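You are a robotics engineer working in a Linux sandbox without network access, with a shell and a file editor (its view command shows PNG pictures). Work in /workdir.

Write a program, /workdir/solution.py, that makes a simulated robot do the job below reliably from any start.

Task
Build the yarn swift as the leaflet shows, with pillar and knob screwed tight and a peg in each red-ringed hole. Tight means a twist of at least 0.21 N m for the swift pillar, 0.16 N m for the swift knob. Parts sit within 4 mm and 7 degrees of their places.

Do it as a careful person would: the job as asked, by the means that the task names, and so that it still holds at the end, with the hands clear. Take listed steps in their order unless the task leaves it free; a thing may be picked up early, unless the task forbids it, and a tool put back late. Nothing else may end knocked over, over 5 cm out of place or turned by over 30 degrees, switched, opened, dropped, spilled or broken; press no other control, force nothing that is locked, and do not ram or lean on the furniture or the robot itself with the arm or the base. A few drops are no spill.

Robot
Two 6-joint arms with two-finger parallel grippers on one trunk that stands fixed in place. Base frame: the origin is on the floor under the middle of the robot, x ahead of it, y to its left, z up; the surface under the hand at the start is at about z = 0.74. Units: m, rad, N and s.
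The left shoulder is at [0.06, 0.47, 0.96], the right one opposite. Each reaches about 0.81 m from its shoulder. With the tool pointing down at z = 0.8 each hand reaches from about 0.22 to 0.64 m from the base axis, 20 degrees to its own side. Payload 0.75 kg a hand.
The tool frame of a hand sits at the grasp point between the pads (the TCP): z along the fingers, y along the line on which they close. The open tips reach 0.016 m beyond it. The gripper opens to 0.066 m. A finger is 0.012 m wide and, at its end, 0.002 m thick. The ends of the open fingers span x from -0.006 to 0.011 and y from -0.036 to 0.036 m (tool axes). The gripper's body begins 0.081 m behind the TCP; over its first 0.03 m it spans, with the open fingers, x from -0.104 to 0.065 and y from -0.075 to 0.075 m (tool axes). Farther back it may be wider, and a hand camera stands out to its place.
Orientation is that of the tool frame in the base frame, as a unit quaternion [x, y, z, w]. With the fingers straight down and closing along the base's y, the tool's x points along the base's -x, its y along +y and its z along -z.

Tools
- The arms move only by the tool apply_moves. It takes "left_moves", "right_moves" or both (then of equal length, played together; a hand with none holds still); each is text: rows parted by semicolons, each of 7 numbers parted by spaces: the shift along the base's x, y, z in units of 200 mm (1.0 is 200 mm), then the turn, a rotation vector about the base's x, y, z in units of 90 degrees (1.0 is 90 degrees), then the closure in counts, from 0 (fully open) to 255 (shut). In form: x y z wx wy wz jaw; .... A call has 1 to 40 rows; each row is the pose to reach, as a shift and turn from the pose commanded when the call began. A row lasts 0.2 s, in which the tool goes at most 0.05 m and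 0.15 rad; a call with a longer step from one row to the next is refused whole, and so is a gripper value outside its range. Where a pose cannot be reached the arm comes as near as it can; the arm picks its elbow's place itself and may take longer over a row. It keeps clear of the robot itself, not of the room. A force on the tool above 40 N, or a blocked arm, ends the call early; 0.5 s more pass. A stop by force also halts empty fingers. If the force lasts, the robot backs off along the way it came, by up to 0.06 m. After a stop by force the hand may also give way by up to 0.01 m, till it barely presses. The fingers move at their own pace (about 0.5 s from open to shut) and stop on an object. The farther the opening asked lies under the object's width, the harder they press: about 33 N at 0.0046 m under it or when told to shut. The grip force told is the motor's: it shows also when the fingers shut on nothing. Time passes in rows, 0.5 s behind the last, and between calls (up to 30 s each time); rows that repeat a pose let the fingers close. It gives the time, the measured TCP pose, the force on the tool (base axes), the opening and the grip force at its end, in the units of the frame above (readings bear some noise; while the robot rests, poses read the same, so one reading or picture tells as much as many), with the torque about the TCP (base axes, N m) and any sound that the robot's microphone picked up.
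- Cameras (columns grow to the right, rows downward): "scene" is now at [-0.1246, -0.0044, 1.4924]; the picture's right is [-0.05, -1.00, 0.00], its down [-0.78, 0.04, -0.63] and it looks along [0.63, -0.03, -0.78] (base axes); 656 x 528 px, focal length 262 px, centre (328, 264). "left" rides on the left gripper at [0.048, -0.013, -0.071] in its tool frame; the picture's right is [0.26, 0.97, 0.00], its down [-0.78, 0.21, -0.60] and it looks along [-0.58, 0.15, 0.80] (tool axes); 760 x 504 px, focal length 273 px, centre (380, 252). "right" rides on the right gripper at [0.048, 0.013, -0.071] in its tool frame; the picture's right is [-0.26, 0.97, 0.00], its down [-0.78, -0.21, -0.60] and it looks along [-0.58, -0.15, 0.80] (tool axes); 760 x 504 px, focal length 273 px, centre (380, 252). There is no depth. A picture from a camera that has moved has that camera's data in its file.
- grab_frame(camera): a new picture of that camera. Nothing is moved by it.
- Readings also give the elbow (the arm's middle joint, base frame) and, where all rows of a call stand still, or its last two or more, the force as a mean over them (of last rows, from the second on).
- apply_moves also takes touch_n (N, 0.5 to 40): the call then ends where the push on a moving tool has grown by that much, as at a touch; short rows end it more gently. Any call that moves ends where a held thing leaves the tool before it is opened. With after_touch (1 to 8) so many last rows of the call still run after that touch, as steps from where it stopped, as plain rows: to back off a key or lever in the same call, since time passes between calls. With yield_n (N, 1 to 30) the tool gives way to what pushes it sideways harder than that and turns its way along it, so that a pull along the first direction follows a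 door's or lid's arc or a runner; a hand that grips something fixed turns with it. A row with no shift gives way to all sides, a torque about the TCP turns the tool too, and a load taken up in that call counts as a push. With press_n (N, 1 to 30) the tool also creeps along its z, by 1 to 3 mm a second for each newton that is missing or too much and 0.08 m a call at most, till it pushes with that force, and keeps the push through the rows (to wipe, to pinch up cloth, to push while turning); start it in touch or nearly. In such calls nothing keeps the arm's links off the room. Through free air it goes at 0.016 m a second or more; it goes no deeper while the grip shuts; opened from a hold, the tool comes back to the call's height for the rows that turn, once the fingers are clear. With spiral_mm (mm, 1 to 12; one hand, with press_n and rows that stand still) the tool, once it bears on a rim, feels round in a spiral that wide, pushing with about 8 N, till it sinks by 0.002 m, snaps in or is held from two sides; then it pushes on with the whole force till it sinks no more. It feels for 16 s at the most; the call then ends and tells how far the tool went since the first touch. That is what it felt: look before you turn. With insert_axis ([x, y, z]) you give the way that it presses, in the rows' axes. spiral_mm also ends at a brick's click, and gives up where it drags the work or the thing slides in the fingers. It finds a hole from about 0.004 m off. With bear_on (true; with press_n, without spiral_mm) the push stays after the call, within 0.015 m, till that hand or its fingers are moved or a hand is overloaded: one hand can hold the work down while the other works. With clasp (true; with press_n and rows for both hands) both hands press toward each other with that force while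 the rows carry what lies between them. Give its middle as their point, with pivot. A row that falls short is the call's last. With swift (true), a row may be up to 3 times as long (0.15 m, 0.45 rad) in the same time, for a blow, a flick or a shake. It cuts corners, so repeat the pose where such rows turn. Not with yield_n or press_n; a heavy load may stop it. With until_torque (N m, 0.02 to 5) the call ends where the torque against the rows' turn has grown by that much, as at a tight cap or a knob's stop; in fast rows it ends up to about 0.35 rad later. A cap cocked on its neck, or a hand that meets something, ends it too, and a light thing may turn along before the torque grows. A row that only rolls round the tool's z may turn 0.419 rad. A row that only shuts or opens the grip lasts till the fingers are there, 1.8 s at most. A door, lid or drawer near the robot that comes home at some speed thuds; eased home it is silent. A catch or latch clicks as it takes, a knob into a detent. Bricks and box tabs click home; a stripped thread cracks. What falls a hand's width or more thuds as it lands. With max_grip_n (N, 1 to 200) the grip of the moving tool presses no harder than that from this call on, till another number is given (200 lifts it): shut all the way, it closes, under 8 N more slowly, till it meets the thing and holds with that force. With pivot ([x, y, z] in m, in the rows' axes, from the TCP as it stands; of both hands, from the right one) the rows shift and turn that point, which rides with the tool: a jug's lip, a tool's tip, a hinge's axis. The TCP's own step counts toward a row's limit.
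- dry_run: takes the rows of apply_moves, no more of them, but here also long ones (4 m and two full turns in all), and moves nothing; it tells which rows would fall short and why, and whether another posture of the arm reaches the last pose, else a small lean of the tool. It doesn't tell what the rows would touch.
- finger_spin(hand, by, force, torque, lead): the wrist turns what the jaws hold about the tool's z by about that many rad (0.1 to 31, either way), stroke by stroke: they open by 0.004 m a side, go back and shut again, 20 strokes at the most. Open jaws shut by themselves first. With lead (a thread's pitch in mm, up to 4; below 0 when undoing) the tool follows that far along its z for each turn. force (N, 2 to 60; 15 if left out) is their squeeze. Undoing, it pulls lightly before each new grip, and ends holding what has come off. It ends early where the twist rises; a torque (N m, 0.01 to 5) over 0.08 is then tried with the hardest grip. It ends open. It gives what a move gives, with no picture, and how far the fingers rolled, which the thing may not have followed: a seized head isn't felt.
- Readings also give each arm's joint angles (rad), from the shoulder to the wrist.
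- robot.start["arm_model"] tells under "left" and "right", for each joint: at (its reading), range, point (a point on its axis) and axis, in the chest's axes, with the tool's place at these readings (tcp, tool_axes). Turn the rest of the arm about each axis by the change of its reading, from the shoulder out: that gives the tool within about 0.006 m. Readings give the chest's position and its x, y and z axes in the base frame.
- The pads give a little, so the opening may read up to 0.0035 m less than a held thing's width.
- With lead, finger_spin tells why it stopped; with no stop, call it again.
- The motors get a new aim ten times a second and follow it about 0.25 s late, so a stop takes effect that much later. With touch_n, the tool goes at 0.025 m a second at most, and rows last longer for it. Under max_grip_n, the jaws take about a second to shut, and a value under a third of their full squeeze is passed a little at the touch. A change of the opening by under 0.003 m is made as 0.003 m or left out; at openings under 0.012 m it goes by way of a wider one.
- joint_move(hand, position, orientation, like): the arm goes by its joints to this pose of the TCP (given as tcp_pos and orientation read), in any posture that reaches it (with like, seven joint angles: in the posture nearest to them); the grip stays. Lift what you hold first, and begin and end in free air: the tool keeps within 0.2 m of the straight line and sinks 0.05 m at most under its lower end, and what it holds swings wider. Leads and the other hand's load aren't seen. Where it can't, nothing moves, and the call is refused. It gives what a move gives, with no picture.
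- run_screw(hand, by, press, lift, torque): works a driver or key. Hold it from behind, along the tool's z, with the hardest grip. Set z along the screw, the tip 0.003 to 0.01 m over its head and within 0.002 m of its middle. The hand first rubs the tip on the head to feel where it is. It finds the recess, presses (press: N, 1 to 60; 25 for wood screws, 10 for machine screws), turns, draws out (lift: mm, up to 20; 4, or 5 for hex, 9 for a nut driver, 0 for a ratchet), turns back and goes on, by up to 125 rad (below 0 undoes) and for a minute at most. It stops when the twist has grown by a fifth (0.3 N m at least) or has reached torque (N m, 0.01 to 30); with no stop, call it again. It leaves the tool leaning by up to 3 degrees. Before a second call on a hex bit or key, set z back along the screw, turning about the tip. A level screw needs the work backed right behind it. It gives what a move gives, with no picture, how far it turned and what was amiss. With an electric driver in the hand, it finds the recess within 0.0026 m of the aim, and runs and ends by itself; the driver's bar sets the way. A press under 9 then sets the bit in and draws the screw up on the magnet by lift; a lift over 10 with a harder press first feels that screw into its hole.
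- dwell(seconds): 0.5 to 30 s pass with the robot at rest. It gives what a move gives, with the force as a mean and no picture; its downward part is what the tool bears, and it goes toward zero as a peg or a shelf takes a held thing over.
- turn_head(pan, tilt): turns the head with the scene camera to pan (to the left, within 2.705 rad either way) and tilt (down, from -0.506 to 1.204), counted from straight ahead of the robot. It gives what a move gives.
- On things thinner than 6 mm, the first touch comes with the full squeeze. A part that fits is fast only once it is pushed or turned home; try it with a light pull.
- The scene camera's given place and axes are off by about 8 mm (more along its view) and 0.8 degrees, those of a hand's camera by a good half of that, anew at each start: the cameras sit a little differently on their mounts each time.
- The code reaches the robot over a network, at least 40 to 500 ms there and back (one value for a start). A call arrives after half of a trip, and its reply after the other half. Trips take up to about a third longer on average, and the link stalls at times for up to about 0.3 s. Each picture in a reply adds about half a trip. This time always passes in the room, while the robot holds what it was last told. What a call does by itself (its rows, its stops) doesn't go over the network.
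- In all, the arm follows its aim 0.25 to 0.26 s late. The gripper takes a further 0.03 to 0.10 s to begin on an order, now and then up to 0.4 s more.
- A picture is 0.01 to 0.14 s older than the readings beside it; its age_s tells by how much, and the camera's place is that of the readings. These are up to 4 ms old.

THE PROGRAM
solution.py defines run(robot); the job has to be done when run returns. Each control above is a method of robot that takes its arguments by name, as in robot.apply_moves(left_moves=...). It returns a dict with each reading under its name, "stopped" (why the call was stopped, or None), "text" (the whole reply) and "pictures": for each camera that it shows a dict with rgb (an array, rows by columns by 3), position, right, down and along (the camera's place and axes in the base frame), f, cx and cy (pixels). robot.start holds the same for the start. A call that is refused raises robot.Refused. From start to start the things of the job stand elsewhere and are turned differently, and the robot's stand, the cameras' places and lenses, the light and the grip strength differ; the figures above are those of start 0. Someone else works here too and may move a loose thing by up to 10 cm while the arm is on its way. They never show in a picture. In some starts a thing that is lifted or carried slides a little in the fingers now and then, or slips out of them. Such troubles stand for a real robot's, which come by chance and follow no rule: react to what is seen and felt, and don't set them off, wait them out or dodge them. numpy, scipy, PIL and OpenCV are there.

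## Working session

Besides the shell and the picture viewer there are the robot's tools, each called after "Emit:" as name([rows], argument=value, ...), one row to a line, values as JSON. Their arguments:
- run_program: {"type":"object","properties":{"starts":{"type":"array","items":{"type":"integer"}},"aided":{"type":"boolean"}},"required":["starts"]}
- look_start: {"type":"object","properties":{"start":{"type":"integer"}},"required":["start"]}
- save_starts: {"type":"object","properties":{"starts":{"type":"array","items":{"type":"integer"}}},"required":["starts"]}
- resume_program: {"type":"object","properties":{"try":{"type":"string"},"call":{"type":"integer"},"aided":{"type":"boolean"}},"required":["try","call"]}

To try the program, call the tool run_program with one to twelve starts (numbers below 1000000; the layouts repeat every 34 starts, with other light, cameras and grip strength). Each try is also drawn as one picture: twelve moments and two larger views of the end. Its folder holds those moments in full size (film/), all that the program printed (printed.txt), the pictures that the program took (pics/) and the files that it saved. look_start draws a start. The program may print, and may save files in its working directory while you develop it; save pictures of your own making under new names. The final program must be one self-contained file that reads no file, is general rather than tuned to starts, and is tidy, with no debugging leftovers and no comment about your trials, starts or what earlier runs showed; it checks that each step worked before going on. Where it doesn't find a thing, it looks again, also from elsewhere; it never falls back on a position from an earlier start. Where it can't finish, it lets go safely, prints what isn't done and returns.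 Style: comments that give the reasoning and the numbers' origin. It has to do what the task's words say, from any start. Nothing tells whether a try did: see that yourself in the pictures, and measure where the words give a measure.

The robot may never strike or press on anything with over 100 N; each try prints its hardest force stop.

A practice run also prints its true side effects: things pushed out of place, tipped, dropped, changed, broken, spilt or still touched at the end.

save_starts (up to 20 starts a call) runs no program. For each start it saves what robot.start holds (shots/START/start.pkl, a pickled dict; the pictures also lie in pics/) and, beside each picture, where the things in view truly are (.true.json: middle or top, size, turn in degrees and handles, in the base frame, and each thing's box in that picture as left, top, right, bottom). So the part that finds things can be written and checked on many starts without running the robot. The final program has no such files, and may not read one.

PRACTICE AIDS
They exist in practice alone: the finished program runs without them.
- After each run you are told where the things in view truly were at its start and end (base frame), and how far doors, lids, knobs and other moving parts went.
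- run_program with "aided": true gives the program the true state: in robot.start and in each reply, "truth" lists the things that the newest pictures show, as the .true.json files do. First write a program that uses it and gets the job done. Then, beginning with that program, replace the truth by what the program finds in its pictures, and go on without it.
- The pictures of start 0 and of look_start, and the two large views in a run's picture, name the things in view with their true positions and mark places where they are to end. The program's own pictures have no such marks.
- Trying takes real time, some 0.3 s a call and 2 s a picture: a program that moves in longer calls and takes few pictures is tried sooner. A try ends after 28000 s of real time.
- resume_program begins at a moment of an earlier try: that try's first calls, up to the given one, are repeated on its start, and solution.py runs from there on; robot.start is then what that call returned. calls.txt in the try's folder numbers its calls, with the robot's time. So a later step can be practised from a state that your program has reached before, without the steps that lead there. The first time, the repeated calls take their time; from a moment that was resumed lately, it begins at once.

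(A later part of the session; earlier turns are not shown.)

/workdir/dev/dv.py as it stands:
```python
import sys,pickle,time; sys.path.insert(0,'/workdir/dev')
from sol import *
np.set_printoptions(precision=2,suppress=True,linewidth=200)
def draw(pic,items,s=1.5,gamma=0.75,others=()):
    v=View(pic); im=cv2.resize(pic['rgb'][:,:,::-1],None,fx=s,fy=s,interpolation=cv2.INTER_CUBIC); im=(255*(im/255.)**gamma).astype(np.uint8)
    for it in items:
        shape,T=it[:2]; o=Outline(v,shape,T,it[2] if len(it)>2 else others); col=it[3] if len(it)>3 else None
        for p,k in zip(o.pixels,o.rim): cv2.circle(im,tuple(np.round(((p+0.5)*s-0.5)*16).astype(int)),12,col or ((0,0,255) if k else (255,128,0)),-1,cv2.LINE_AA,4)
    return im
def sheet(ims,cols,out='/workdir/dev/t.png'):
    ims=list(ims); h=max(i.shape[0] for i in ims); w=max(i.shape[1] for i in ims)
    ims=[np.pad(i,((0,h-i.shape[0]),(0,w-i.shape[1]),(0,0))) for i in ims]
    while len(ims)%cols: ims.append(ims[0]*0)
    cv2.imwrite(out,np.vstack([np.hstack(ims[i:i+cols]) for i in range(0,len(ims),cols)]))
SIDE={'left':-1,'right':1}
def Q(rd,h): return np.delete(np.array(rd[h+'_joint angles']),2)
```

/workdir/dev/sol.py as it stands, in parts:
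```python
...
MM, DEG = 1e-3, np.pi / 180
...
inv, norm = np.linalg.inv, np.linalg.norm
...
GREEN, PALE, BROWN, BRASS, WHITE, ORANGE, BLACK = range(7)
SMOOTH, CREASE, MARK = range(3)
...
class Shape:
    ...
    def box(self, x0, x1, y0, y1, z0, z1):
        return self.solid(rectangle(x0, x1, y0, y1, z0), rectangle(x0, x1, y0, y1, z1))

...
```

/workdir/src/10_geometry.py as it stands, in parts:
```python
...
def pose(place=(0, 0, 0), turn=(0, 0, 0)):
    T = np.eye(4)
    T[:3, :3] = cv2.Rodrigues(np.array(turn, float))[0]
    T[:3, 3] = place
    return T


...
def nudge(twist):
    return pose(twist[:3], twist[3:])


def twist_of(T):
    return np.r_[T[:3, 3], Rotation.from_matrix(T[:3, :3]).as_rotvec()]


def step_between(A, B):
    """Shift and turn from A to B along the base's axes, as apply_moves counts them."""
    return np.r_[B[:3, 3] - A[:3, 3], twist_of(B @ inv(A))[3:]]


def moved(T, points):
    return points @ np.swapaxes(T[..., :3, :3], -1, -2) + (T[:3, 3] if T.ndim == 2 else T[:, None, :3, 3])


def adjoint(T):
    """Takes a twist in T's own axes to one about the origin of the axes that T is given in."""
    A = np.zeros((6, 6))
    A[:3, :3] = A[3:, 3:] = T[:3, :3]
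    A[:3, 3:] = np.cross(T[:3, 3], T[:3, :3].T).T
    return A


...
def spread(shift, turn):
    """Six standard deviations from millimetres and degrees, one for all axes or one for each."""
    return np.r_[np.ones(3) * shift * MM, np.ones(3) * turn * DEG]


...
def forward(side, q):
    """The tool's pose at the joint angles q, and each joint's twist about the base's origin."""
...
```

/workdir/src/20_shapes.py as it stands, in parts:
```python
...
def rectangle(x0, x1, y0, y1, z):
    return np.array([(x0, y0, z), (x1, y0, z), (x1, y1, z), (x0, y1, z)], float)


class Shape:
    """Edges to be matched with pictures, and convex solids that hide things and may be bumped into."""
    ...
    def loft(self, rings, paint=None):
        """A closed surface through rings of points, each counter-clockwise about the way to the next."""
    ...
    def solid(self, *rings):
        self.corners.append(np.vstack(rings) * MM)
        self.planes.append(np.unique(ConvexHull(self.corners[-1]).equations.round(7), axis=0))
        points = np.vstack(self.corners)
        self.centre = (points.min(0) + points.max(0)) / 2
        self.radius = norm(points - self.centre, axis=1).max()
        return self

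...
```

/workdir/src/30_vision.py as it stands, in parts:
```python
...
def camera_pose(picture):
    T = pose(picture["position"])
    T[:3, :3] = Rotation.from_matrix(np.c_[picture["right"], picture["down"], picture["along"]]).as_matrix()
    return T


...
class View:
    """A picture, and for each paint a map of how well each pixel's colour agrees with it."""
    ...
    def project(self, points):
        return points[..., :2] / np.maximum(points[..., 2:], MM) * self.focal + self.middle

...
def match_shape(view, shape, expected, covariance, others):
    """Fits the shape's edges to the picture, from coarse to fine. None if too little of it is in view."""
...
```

View /workdir/dev/t.png

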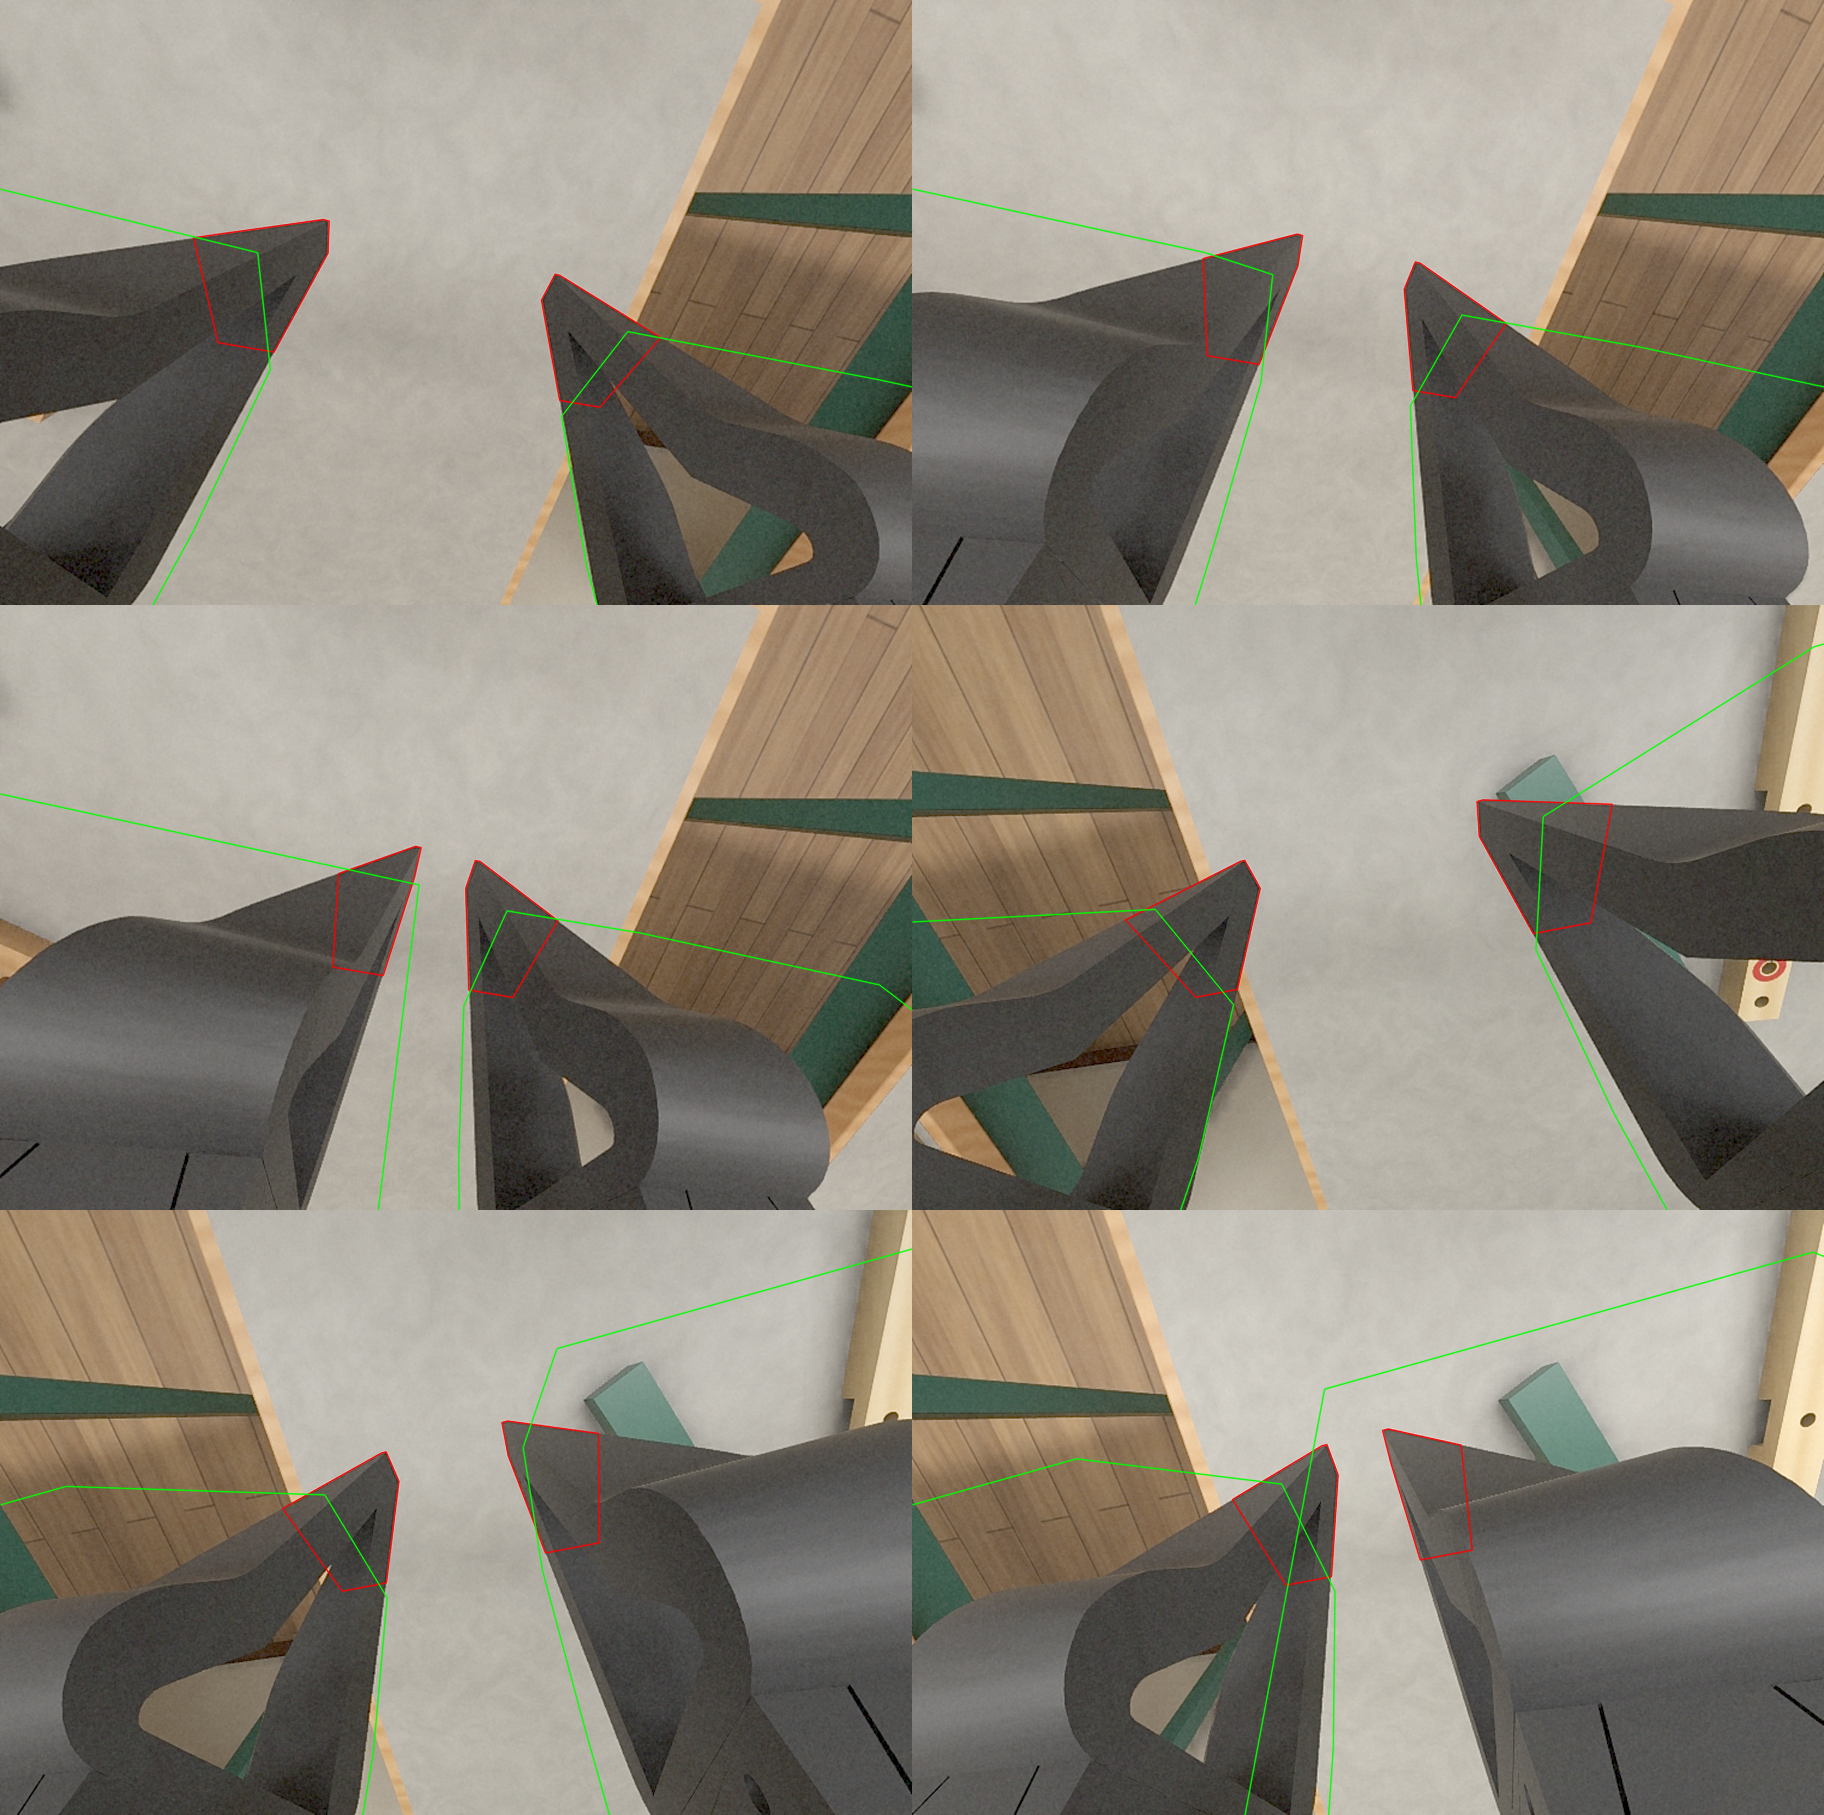

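```bash
cd /workdir/dev; export OMP_NUM_THREADS=1; cat > t11.py <<'E'
from dv import *
def fing(w,tip=(-4,6,0,1.55,16),root=(-14.4,12.1,2.8,14.7,-14)):
    S=Shape(BLACK)
    for s in(-1,1):
        sec=lambda x0,x1,y0,y1,z: rectangle(x0,x1,*sorted((s*(y0+w/2),s*(y1+w/2))),z)
        S.loft([sec(*root),sec(*tip)]).solid(sec(*root),sec(*tip))
    S.edges=S.edges[np.maximum(S.edges[:,2],S.edges[:,5])>0]
    S.edges[:,12]=SMOOTH
    return S
R={'left':[],'right':[]}
for s in range(34):
    d=pickle.load(open(f'/workdir/shots/{s}/start.pkl','rb'))
    for h in R:
        M=inv(forward(SIDE[h],Q(d,h))[0])@camera_pose(d['pictures'][h]); v=View(d['pictures'][h])
        A=adjoint(pose(M[:3,3])); C=A@np.diag(spread(5,.5)**2)@A.T
        m=match_shape(v,fing(d[h+'_width']*1000),inv(M),C,[])
        F=inv(m.T); R[h].append(np.r_[twist_of(M)*1000,step_between(M,F)*1000,m.support,m.colour,d['pictures'][h]['f']])
for h in R:
    r=np.array(R[h]); print(h); print(r[:8]); print('mean',r.mean(0)); print('std',r.std(0)); print('min',r[:,12:].min(0)); print('std of fitted',(r[:,:3]+r[:,6:9]).std(0),(r[:,:3]+r[:,6:9]).mean(0))
E
python3 t11.py
```

```text
left
[[  47.71  -11.21  -71.75 -545.61 -420.46 1262.87   -2.58   -1.3    -1.      0.48    1.65   -8.49    1.      1.    273.2 ]
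 [  46.48  -12.99  -71.8  -544.57 -419.87 1261.55    4.96    0.03   -0.54  -10.9    -0.3     3.56    1.      1.    273.2 ]
 [  46.63  -13.22  -71.77 -543.74 -419.76 1263.15   -4.31    3.65    5.87   -0.63   -8.65    0.83    1.      1.    273.2 ]
 [  46.62  -12.69  -71.34 -542.58 -419.32 1264.56    4.38    1.8    -5.74   -4.06   -1.39    0.36    0.96    0.78  273.2 ]
 [  49.1   -13.04  -71.55 -544.34 -417.95 1263.18   -3.23   -5.4    -6.48    0.81   -0.53    1.14    1.      0.99  273.2 ]
 [  47.97  -14.11  -71.64 -543.77 -420.84 1263.22   -1.1     4.1     4.23   -7.7    -1.28    0.47    1.      1.    273.2 ]
 [  46.89  -12.31  -71.63 -544.44 -417.7  1265.58   -2.95    2.88    2.42    7.09   -2.69   -1.08    0.99    0.85  273.2 ]
 [  47.39  -11.89  -71.6  -544.61 -420.33 1261.51   -4.08    0.22    2.66   -6.49    4.11   -4.69    1.      1.    273.2 ]]
mean [  47.88  -12.81  -71.53 -544.18 -418.73 1263.6    -1.56    0.08    1.09   -0.69   -2.19   -1.      0.99    0.96  273.2 ]
std [0.82 0.83 0.32 0.99 1.78 1.27 4.3  2.94 4.57 4.51 4.22 3.22 0.01 0.06 0.  ]
min [  0.96   0.78 273.2 ]
std of fitted [4.11 2.95 4.57] [ 46.33 -12.73 -70.44]
right
[[  48.3    12.35  -71.32 -449.27 -585.36 1760.18   -3.85   -3.1     6.2    -6.14    1.13    0.97    1.      0.95  273.2 ]
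 [  47.98   12.86  -71.11 -448.28 -582.59 1759.22   -3.35   -2.78    2.82   -0.94    4.11   -3.81    1.      0.98  273.2 ]
 [  47.82   12.87  -71.09 -449.31 -584.09 1760.69   -2.99    1.04   -1.07   -0.04   -4.74    2.12    1.      0.98  273.2 ]
 [  48.53   13.16  -71.22 -447.15 -582.45 1760.28    1.86   -0.66   -6.43    4.52  -11.2    -4.64    0.99    0.85  273.2 ]
 [  47.59   12.01  -70.91 -446.6  -583.72 1761.1     0.01    1.64   -2.77   -1.18    1.42   -8.2     1.      0.98  273.2 ]
 [  47.99   12.41  -71.11 -447.64 -584.52 1760.61   -0.46    1.34   -0.94    6.41    3.75   -7.88    0.99    0.92  273.2 ]
 [  48.13   13.03  -70.85 -446.82 -583.9  1762.31   -1.11   -0.18    2.8    -0.82   -1.73    6.72    0.97    0.85  273.2 ]
 [  47.9    13.15  -70.62 -449.85 -584.42 1759.08   -6.01    1.85    1.07   -1.38    1.16    1.5     0.98    0.94  273.2 ]]
mean [  48.1    12.65  -71.17 -448.61 -583.3  1760.16   -3.32    0.33    1.48    0.32   -1.17   -0.06    0.98    0.94  273.2 ]
std [0.37 0.31 0.31 1.43 1.24 1.27 4.27 3.1  4.37 3.78 4.04 4.86 0.02 0.04 0.  ]
min [  0.89   0.81 273.2 ]
std of fitted [4.29 3.09 4.21] [ 44.78  12.98 -69.69]
```

```bash
cd /workdir/dev; export OMP_NUM_THREADS=1; cat > t12.py <<'E'
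from dv import *
def TP(rd,h):
    T=pose(rd[h+'_tcp_pos']); T[:3,:3]=Rotation.from_quat(rd[h+'_orientation']).as_matrix(); return T
def stats(name,rows):
    r=np.array(rows)*1000; print(name,len(r),'mean',r.mean(0),'std',r.std(0))
for h in SIDE:
    D=[pickle.load(open(f'/workdir/shots/{s}/start.pkl','rb')) for s in range(34)]
    stats(h+' starts tcp-fk',[step_between(forward(SIDE[h],Q(d,h))[0],TP(d,h)) for d in D])
    stats(h+' starts cam-tcp',[twist_of(inv(TP(d,h))@camera_pose(d['pictures'][h])) for d in D])
    for run in('007_start5','008_start30'):
        L=[l for l in pickle.load(open(f'/workdir/runs/{run}/log.pkl','rb')) if l['h']==h]
        stats(run+' tcp-fk',[step_between(forward(SIDE[h],Q(l['rd'],h))[0],TP(l['rd'],h)) for l in L])
        L=[l for l in L if 'pic' in l and norm(l['pic']['position']-TP(l['rd'],h)[:3,3])<.1]
        stats(run+' cam-tcp',[twist_of(inv(TP(l['rd'],h))@camera_pose(l['pic'])) for l in L])
        stats(run+' cam-fk',[twist_of(inv(forward(SIDE[h],Q(l['rd'],h))[0])@camera_pose(l['pic'])) for l in L])
np.set_printoptions(precision=7)
print({k:v for k,v in D[3]['pictures']['left'].items() if k!='rgb'})
for s in(0,1,2): print(D[s]['arm_model']['left'])
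E
python3 t12.py
```

```text
left starts tcp-fk 34 mean [ 0.1  -0.03  0.29 -0.04 -0.48  0.43] std [0.31 0.28 0.34 1.02 1.28 1.02]
left starts cam-tcp 34 mean [  47.95  -12.76  -71.25 -543.85 -418.43 1264.14] std [0.8  0.81 0.17 1.15 1.19 1.21]
007_start5 tcp-fk 16 mean [0.09 0.24 0.17 0.46 0.07 0.72] std [0.36 0.25 0.4  1.11 1.24 1.14]
007_start5 cam-tcp 16 mean [  47.73  -12.89  -70.93 -544.07 -418.82 1263.99] std [0.82 0.75 0.24 0.69 2.2  2.16]
007_start5 cam-fk 16 mean [  47.66  -12.91  -71.13 -544.89 -419.36 1263.02] std [0.71 0.76 0.32 0.98 2.09 2.33]
008_start30 tcp-fk 10 mean [-0.11  0.    0.28  0.15 -0.38  0.67] std [0.16 0.29 0.25 1.23 1.2  1.  ]
008_start30 cam-tcp 5 mean [  47.75  -11.86  -71.32 -544.83 -419.73 1265.19] std [0.1  0.18 0.1  0.83 0.53 0.55]
008_start30 cam-fk 5 mean [  47.94  -11.96  -71.5  -544.98 -419.98 1264.63] std [0.07 0.3  0.27 1.1  0.71 1.1 ]
right starts tcp-fk 34 mean [ 0.   -0.16  0.4  -0.44 -1.14 -0.8 ] std [0.32 0.25 0.35 1.25 0.88 1.15]
right starts cam-tcp 34 mean [  48.03   12.74  -70.83 -448.08 -581.88 1759.69] std [0.25 0.22 0.17 0.99 1.51 1.24]
007_start5 tcp-fk 75 mean [ 0.04 -0.05  0.4   0.   -0.44 -0.76] std [0.34 0.29 0.34 1.04 1.27 1.15]
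007_start5 cam-tcp 66 mean [  47.85   12.64  -70.82 -448.05 -582.49 1759.57] std [0.34 0.32 0.38 2.35 2.07 2.25]
007_start5 cam-fk 66 mean [  47.8    12.63  -71.18 -448.57 -583.44 1760.09] std [0.42 0.38 0.45 2.62 1.75 2.14]
008_start30 tcp-fk 47 mean [-0.04 -0.04  0.36  0.1  -0.27 -0.71] std [0.3  0.26 0.36 1.03 1.31 1.22]
008_start30 cam-tcp 5 mean [  48.19   12.99  -70.77 -449.35 -583.43 1759.68] std [0.21 0.06 0.23 0.88 0.89 0.95]
008_start30 cam-fk 5 mean [  48.22   13.03  -71.03 -450.52 -584.12 1760.62] std [0.3  0.08 0.13 0.57 1.16 0.34]
{'position': array([0.2881, 0.698 , 1.129 ]), 'right': array([-0.2575,  0.9662, -0.011 ]), 'down': array([0.7879, 0.2165, 0.5764]), 'along': array([ 0.5593,  0.1397, -0.8171]), 'f': 273.2, 'cx': 380.0, 'cy': 252.0, 'age_s': 0.047}
{'at': [0.37315, 0.24784, 0.0, 1.53065, -0.00052, 1.38597, 0.36966], 'range': [[-3.05433, 3.05433], [-1.81514, 1.22173], [0.0, 0.0], [0.03491, 3.10669], [-3.05433, 3.05433], [-1.8326, 2.19911], [-3.05433, 3.05433]], 'point': [[0.06, 0.47, -0.048], [0.06, 0.47, 0.0], [0.06, 0.47, 0.0], [0.1823, 0.4221, 0.2762], [0.3645, 0.3508, 0.235], [0.4556, 0.3151, 0.2144], [0.4534, 0.316, 0.1097]], 'axis': [[0.0, 0.0, -1.0], [0.3646, 0.9312, 0.0], [0.0, 0.0, 0.0], [0.3646, 0.9312, 0.0], [-0.9111, 0.3568, 0.2062], [0.3647, 0.9311, 0.0005], [0.0211, -0.0088, 0.9997]], 'slides': [False, False, False, False, False, False, False], 'tcp': [0.4515, 0.3168, 0.0147], 'tool_axes': [[-0.9998, 0.0028, 0.0203], [0.003, 1.0, 0.0088], [-0.0203, 0.0088, -0.9998]]}
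{'at': [0.3646, 0.00646, 0.0, 1.77605, -0.00035, 1.38143, 0.36373], 'range': [[-3.05433, 3.05433], [-1.81514, 1.22173], [0.0, 0.0], [0.03491, 3.10669], [-3.05433, 3.05433], [-1.8326, 2.19911], [-3.05433, 3.05433]], 'point': [[0.06, 0.47, -0.048], [0.06, 0.47, 0.0], [0.06, 0.47, 0.0], [0.1174, 0.4481, 0.2996], [0.3001, 0.3783, 0.2576], [0.3914, 0.3435, 0.2366], [0.3893, 0.3443, 0.1319]], 'axis': [[0.0, 0.0, -1.0], [0.3566, 0.9342, 0.0], [0.0, 0.0, 0.0], [0.3566, 0.9342, 0.0], [-0.9134, 0.3487, 0.21], [0.3567, 0.9342, 0.0003], [0.0207, -0.0082, 0.9998]], 'slides': [False, False, False, False, False, False, False], 'tcp': [0.3874, 0.3451, 0.0369], 'tool_axes': [[-0.9998, 0.0, 0.0199], [0.0002, 1.0, 0.0082], [-0.0199, 0.0082, -0.9998]]}
{'at': [0.97197, 0.60214, 0.0, 0.90164, 0.00017, 1.66173, 0.96534], 'range': [[-3.05433, 3.05433], [-1.81514, 1.22173], [0.0, 0.0], [0.03491, 3.10669], [-3.05433, 3.05433], [-1.8326, 2.19911], [-3.05433, 3.05433]], 'point': [[0.06, 0.47, -0.0481], [0.06, 0.47, 0.0], [0.06, 0.47, 0.0], [0.1835, 0.2891, 0.2135], [0.2959, 0.1243, 0.2269], [0.3522, 0.0419, 0.2336], [0.3508, 0.0439, 0.1289]], 'axis': [[0.0, 0.0, -1.0], [0.826, 0.5637, 0.0], [0.0, 0.0, 0.0], [0.826, 0.5637, 0.0], [-0.5624, 0.8241, -0.0669], [0.826, 0.5637, -0.0002], [0.0137, -0.0198, 0.9997]], 'slides': [False, False, False, False, False, False, False], 'tcp': [0.3495, 0.0458, 0.0339], 'tool_axes': [[-0.9999, 0.0058, 0.013], [0.006, 0.9998, 0.0197], [-0.0129, 0.0198, -0.9997]]}
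```

```bash
cd /workdir/dev; export OMP_NUM_THREADS=1; cat > t13.py <<'E'
from dv import *
from scipy.optimize import least_squares
LL=[l for l in pickle.load(open('/workdir/runs/008_start30/log.pkl','rb')) if 'pic' in l]
M,x=pickle.load(open('fing.pkl','rb'))
sh=pose([2.4e-3,0,-1.3e-3])
def fingers(w):
    S=Shape(BLACK)
    for s in(-1,1):
        sec=lambda x0,x1,y0,y1,z: rectangle(x0,x1,*sorted((s*(y0+w/2),s*(y1+w/2))),z)
        tip,mid=sec(-1.6,8.4,0,1.55,14.7),sec(-12,14.5,2.8,14.7,-15.3)
        S.loft([mid,tip]).solid(tip,sec(-20.7,19.6,5.2,25.6,-40.3))
        S.solid(sec(-20.7,19.6,5,25.6,-40),sec(-24,32,1,23,-53),sec(-24,32,1,23,-62),sec(-24,29,1,23,-81))
    S.edges=S.edges[np.maximum(S.edges[:,2],S.edges[:,5])>0]; S.edges[:,12]=SMOOTH
    return S
ims=[]
def hulls(im,v,T,cs,s,col=(0,255,0)):
    for c in cs:
        P=v.project(moved(T,c)); cv2.polylines(im,[(cv2.convexHull(np.clip((P+.5)*s-.5,-3000,3000).astype('f'))*16).astype(int)],True,col,1,cv2.LINE_AA,4)
C={h:sh@M[h]@nudge(x[8:14]*MM if h=='left' else x[14:20]*MM) for h in M}
for i in(0,2,4,5,7,8):
    l=LL[i]; h=l['h']; im=draw(l['pic'],[],.85,.5); hulls(im,View(l['pic']),inv(C[h]),fingers(l['rd'][h+'_width']*1000).corners,.85); ims.append(im)
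body=Shape(BLACK).box(-104,65,-75,75,-111,-81)
for l in LL[10:13]:
    v=View(l['pic']); T=inv(forward(-1,Q(l['rd'],'left'))[0]@C['left'])@forward(1,Q(l['rd'],'right'))[0]
    F=fingers(66); m=match_shape(v,F,T,np.diag(spread(12,3)**2),[]); print(m.support,twist_of(inv(T)@m.T)*1000)
    im=draw(l['pic'],[(F,m.T)],.85,.5); hulls(im,v,m.T,F.corners,.85); hulls(im,v,m.T,body.corners,.85,(255,0,0)); ims.append(im)
sheet(ims,3)
E
python3 t13.py
```

```text
1.0 [  5.01  -2.51 -11.22  16.09  12.5   -1.62]
0.921875 [  2.5    3.37 -12.1   -4.79   5.59 -12.45]
0.972972972972973 [ -4.43   2.38 -12.13 -15.38  18.13 -12.09]
```

View /workdir/dev/t.png

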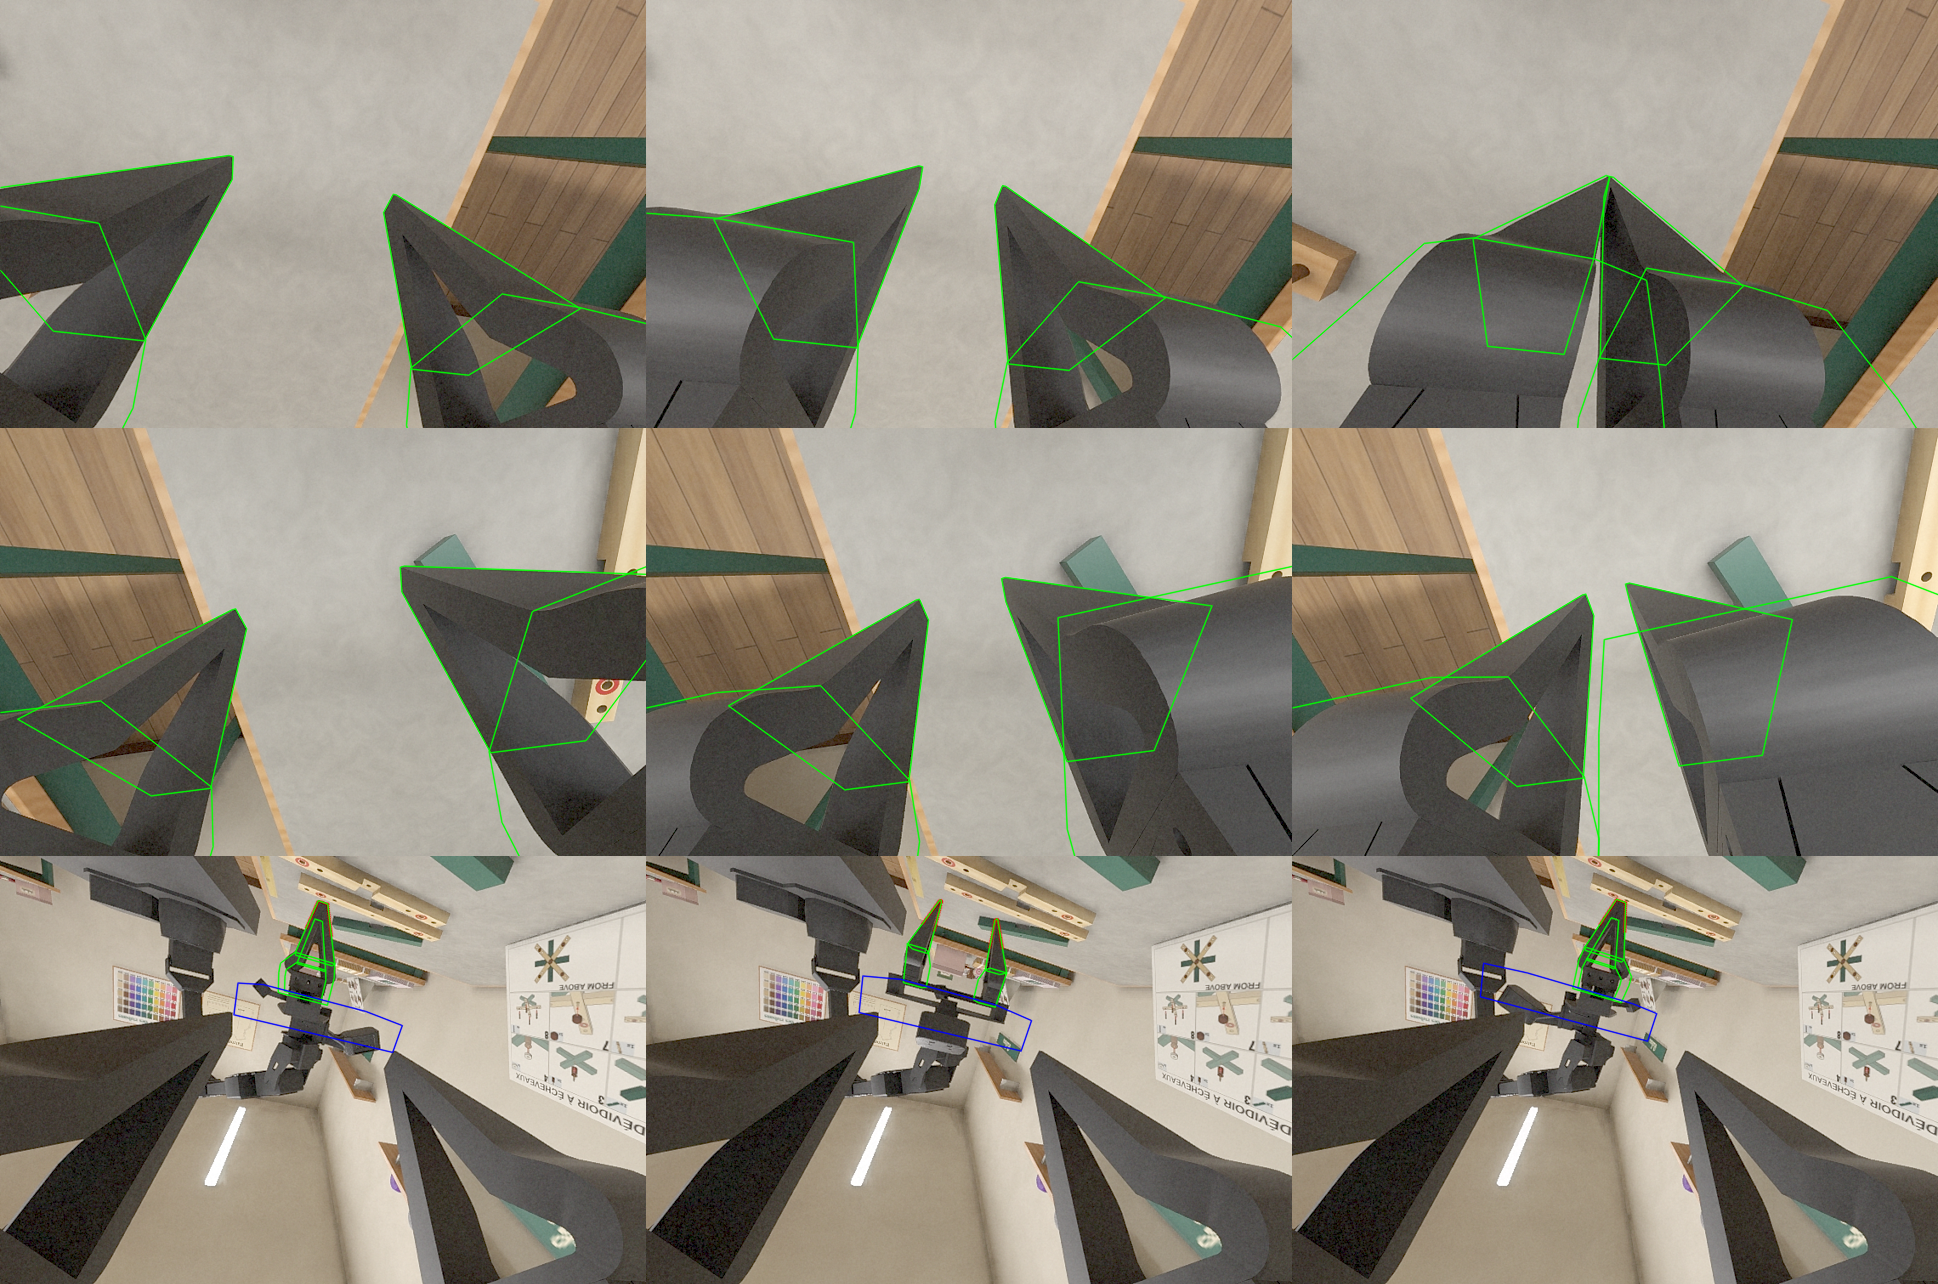

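```bash
cd /workdir/dev; export OMP_NUM_THREADS=1; cat >> t13.py <<'E'
def rect(pic,T,O,ex,ey,xr,yr,s=4e-4,grid=0.02):
    v=View(pic); A,B=np.meshgrid(np.arange(*xr,s),np.arange(*yr,s))
    uv=v.project(moved(T,np.array(O)+A[...,None]*ex+B[...,None]*ey)).astype('f')
    im=cv2.remap(pic['rgb'][:,:,::-1].copy(),uv[...,0].copy(),uv[...,1].copy(),cv2.INTER_CUBIC); im=(255*(im/255.)**0.6).astype(np.uint8)
    for x in np.arange(np.ceil(xr[0]/grid)*grid,xr[1],grid):
        c=int(round((x-xr[0])/s)); im[::4,min(c,im.shape[1]-1)]=(255,255,0); cv2.putText(im,'%d'%round(x*1000),(c+1,12),0,0.4,(0,0,255),1)
    for y in np.arange(np.ceil(yr[0]/grid)*grid,yr[1],grid):
        c=int(round((y-yr[0])/s)); im[min(c,im.shape[0]-1),::4]=(255,255,0); cv2.putText(im,'%d'%round(y*1000),(1,c-1),0,0.4,(0,0,255),1)
    return im
ims=[]
for l,e in zip(LL[10:13],(X,Y,X)):
    v=View(l['pic']); T=inv(forward(-1,Q(l['rd'],'left'))[0]@C['left'])@forward(1,Q(l['rd'],'right'))[0]
    m=match_shape(v,fingers(66),T,np.diag(spread(12,3)**2),[]); print(inv(m.T)[:3,3])
    ims.append(rect(l['pic'],m.T,[0,0,0],e,Z,(-.13,.11),(-.26,.03)))
sheet(ims,3)
E
python3 t13.py
```

```text
1.0 [  5.01  -2.51 -11.22  16.09  12.5   -1.62]
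0.921875 [  2.5    3.37 -12.1   -4.79   5.59 -12.45]
0.972972972972973 [ -4.43   2.38 -12.13 -15.38  18.13 -12.09]
[ 0.01  0.31 -0.07]
[-0.32  0.01 -0.07]
[-0.   -0.32 -0.07]
```

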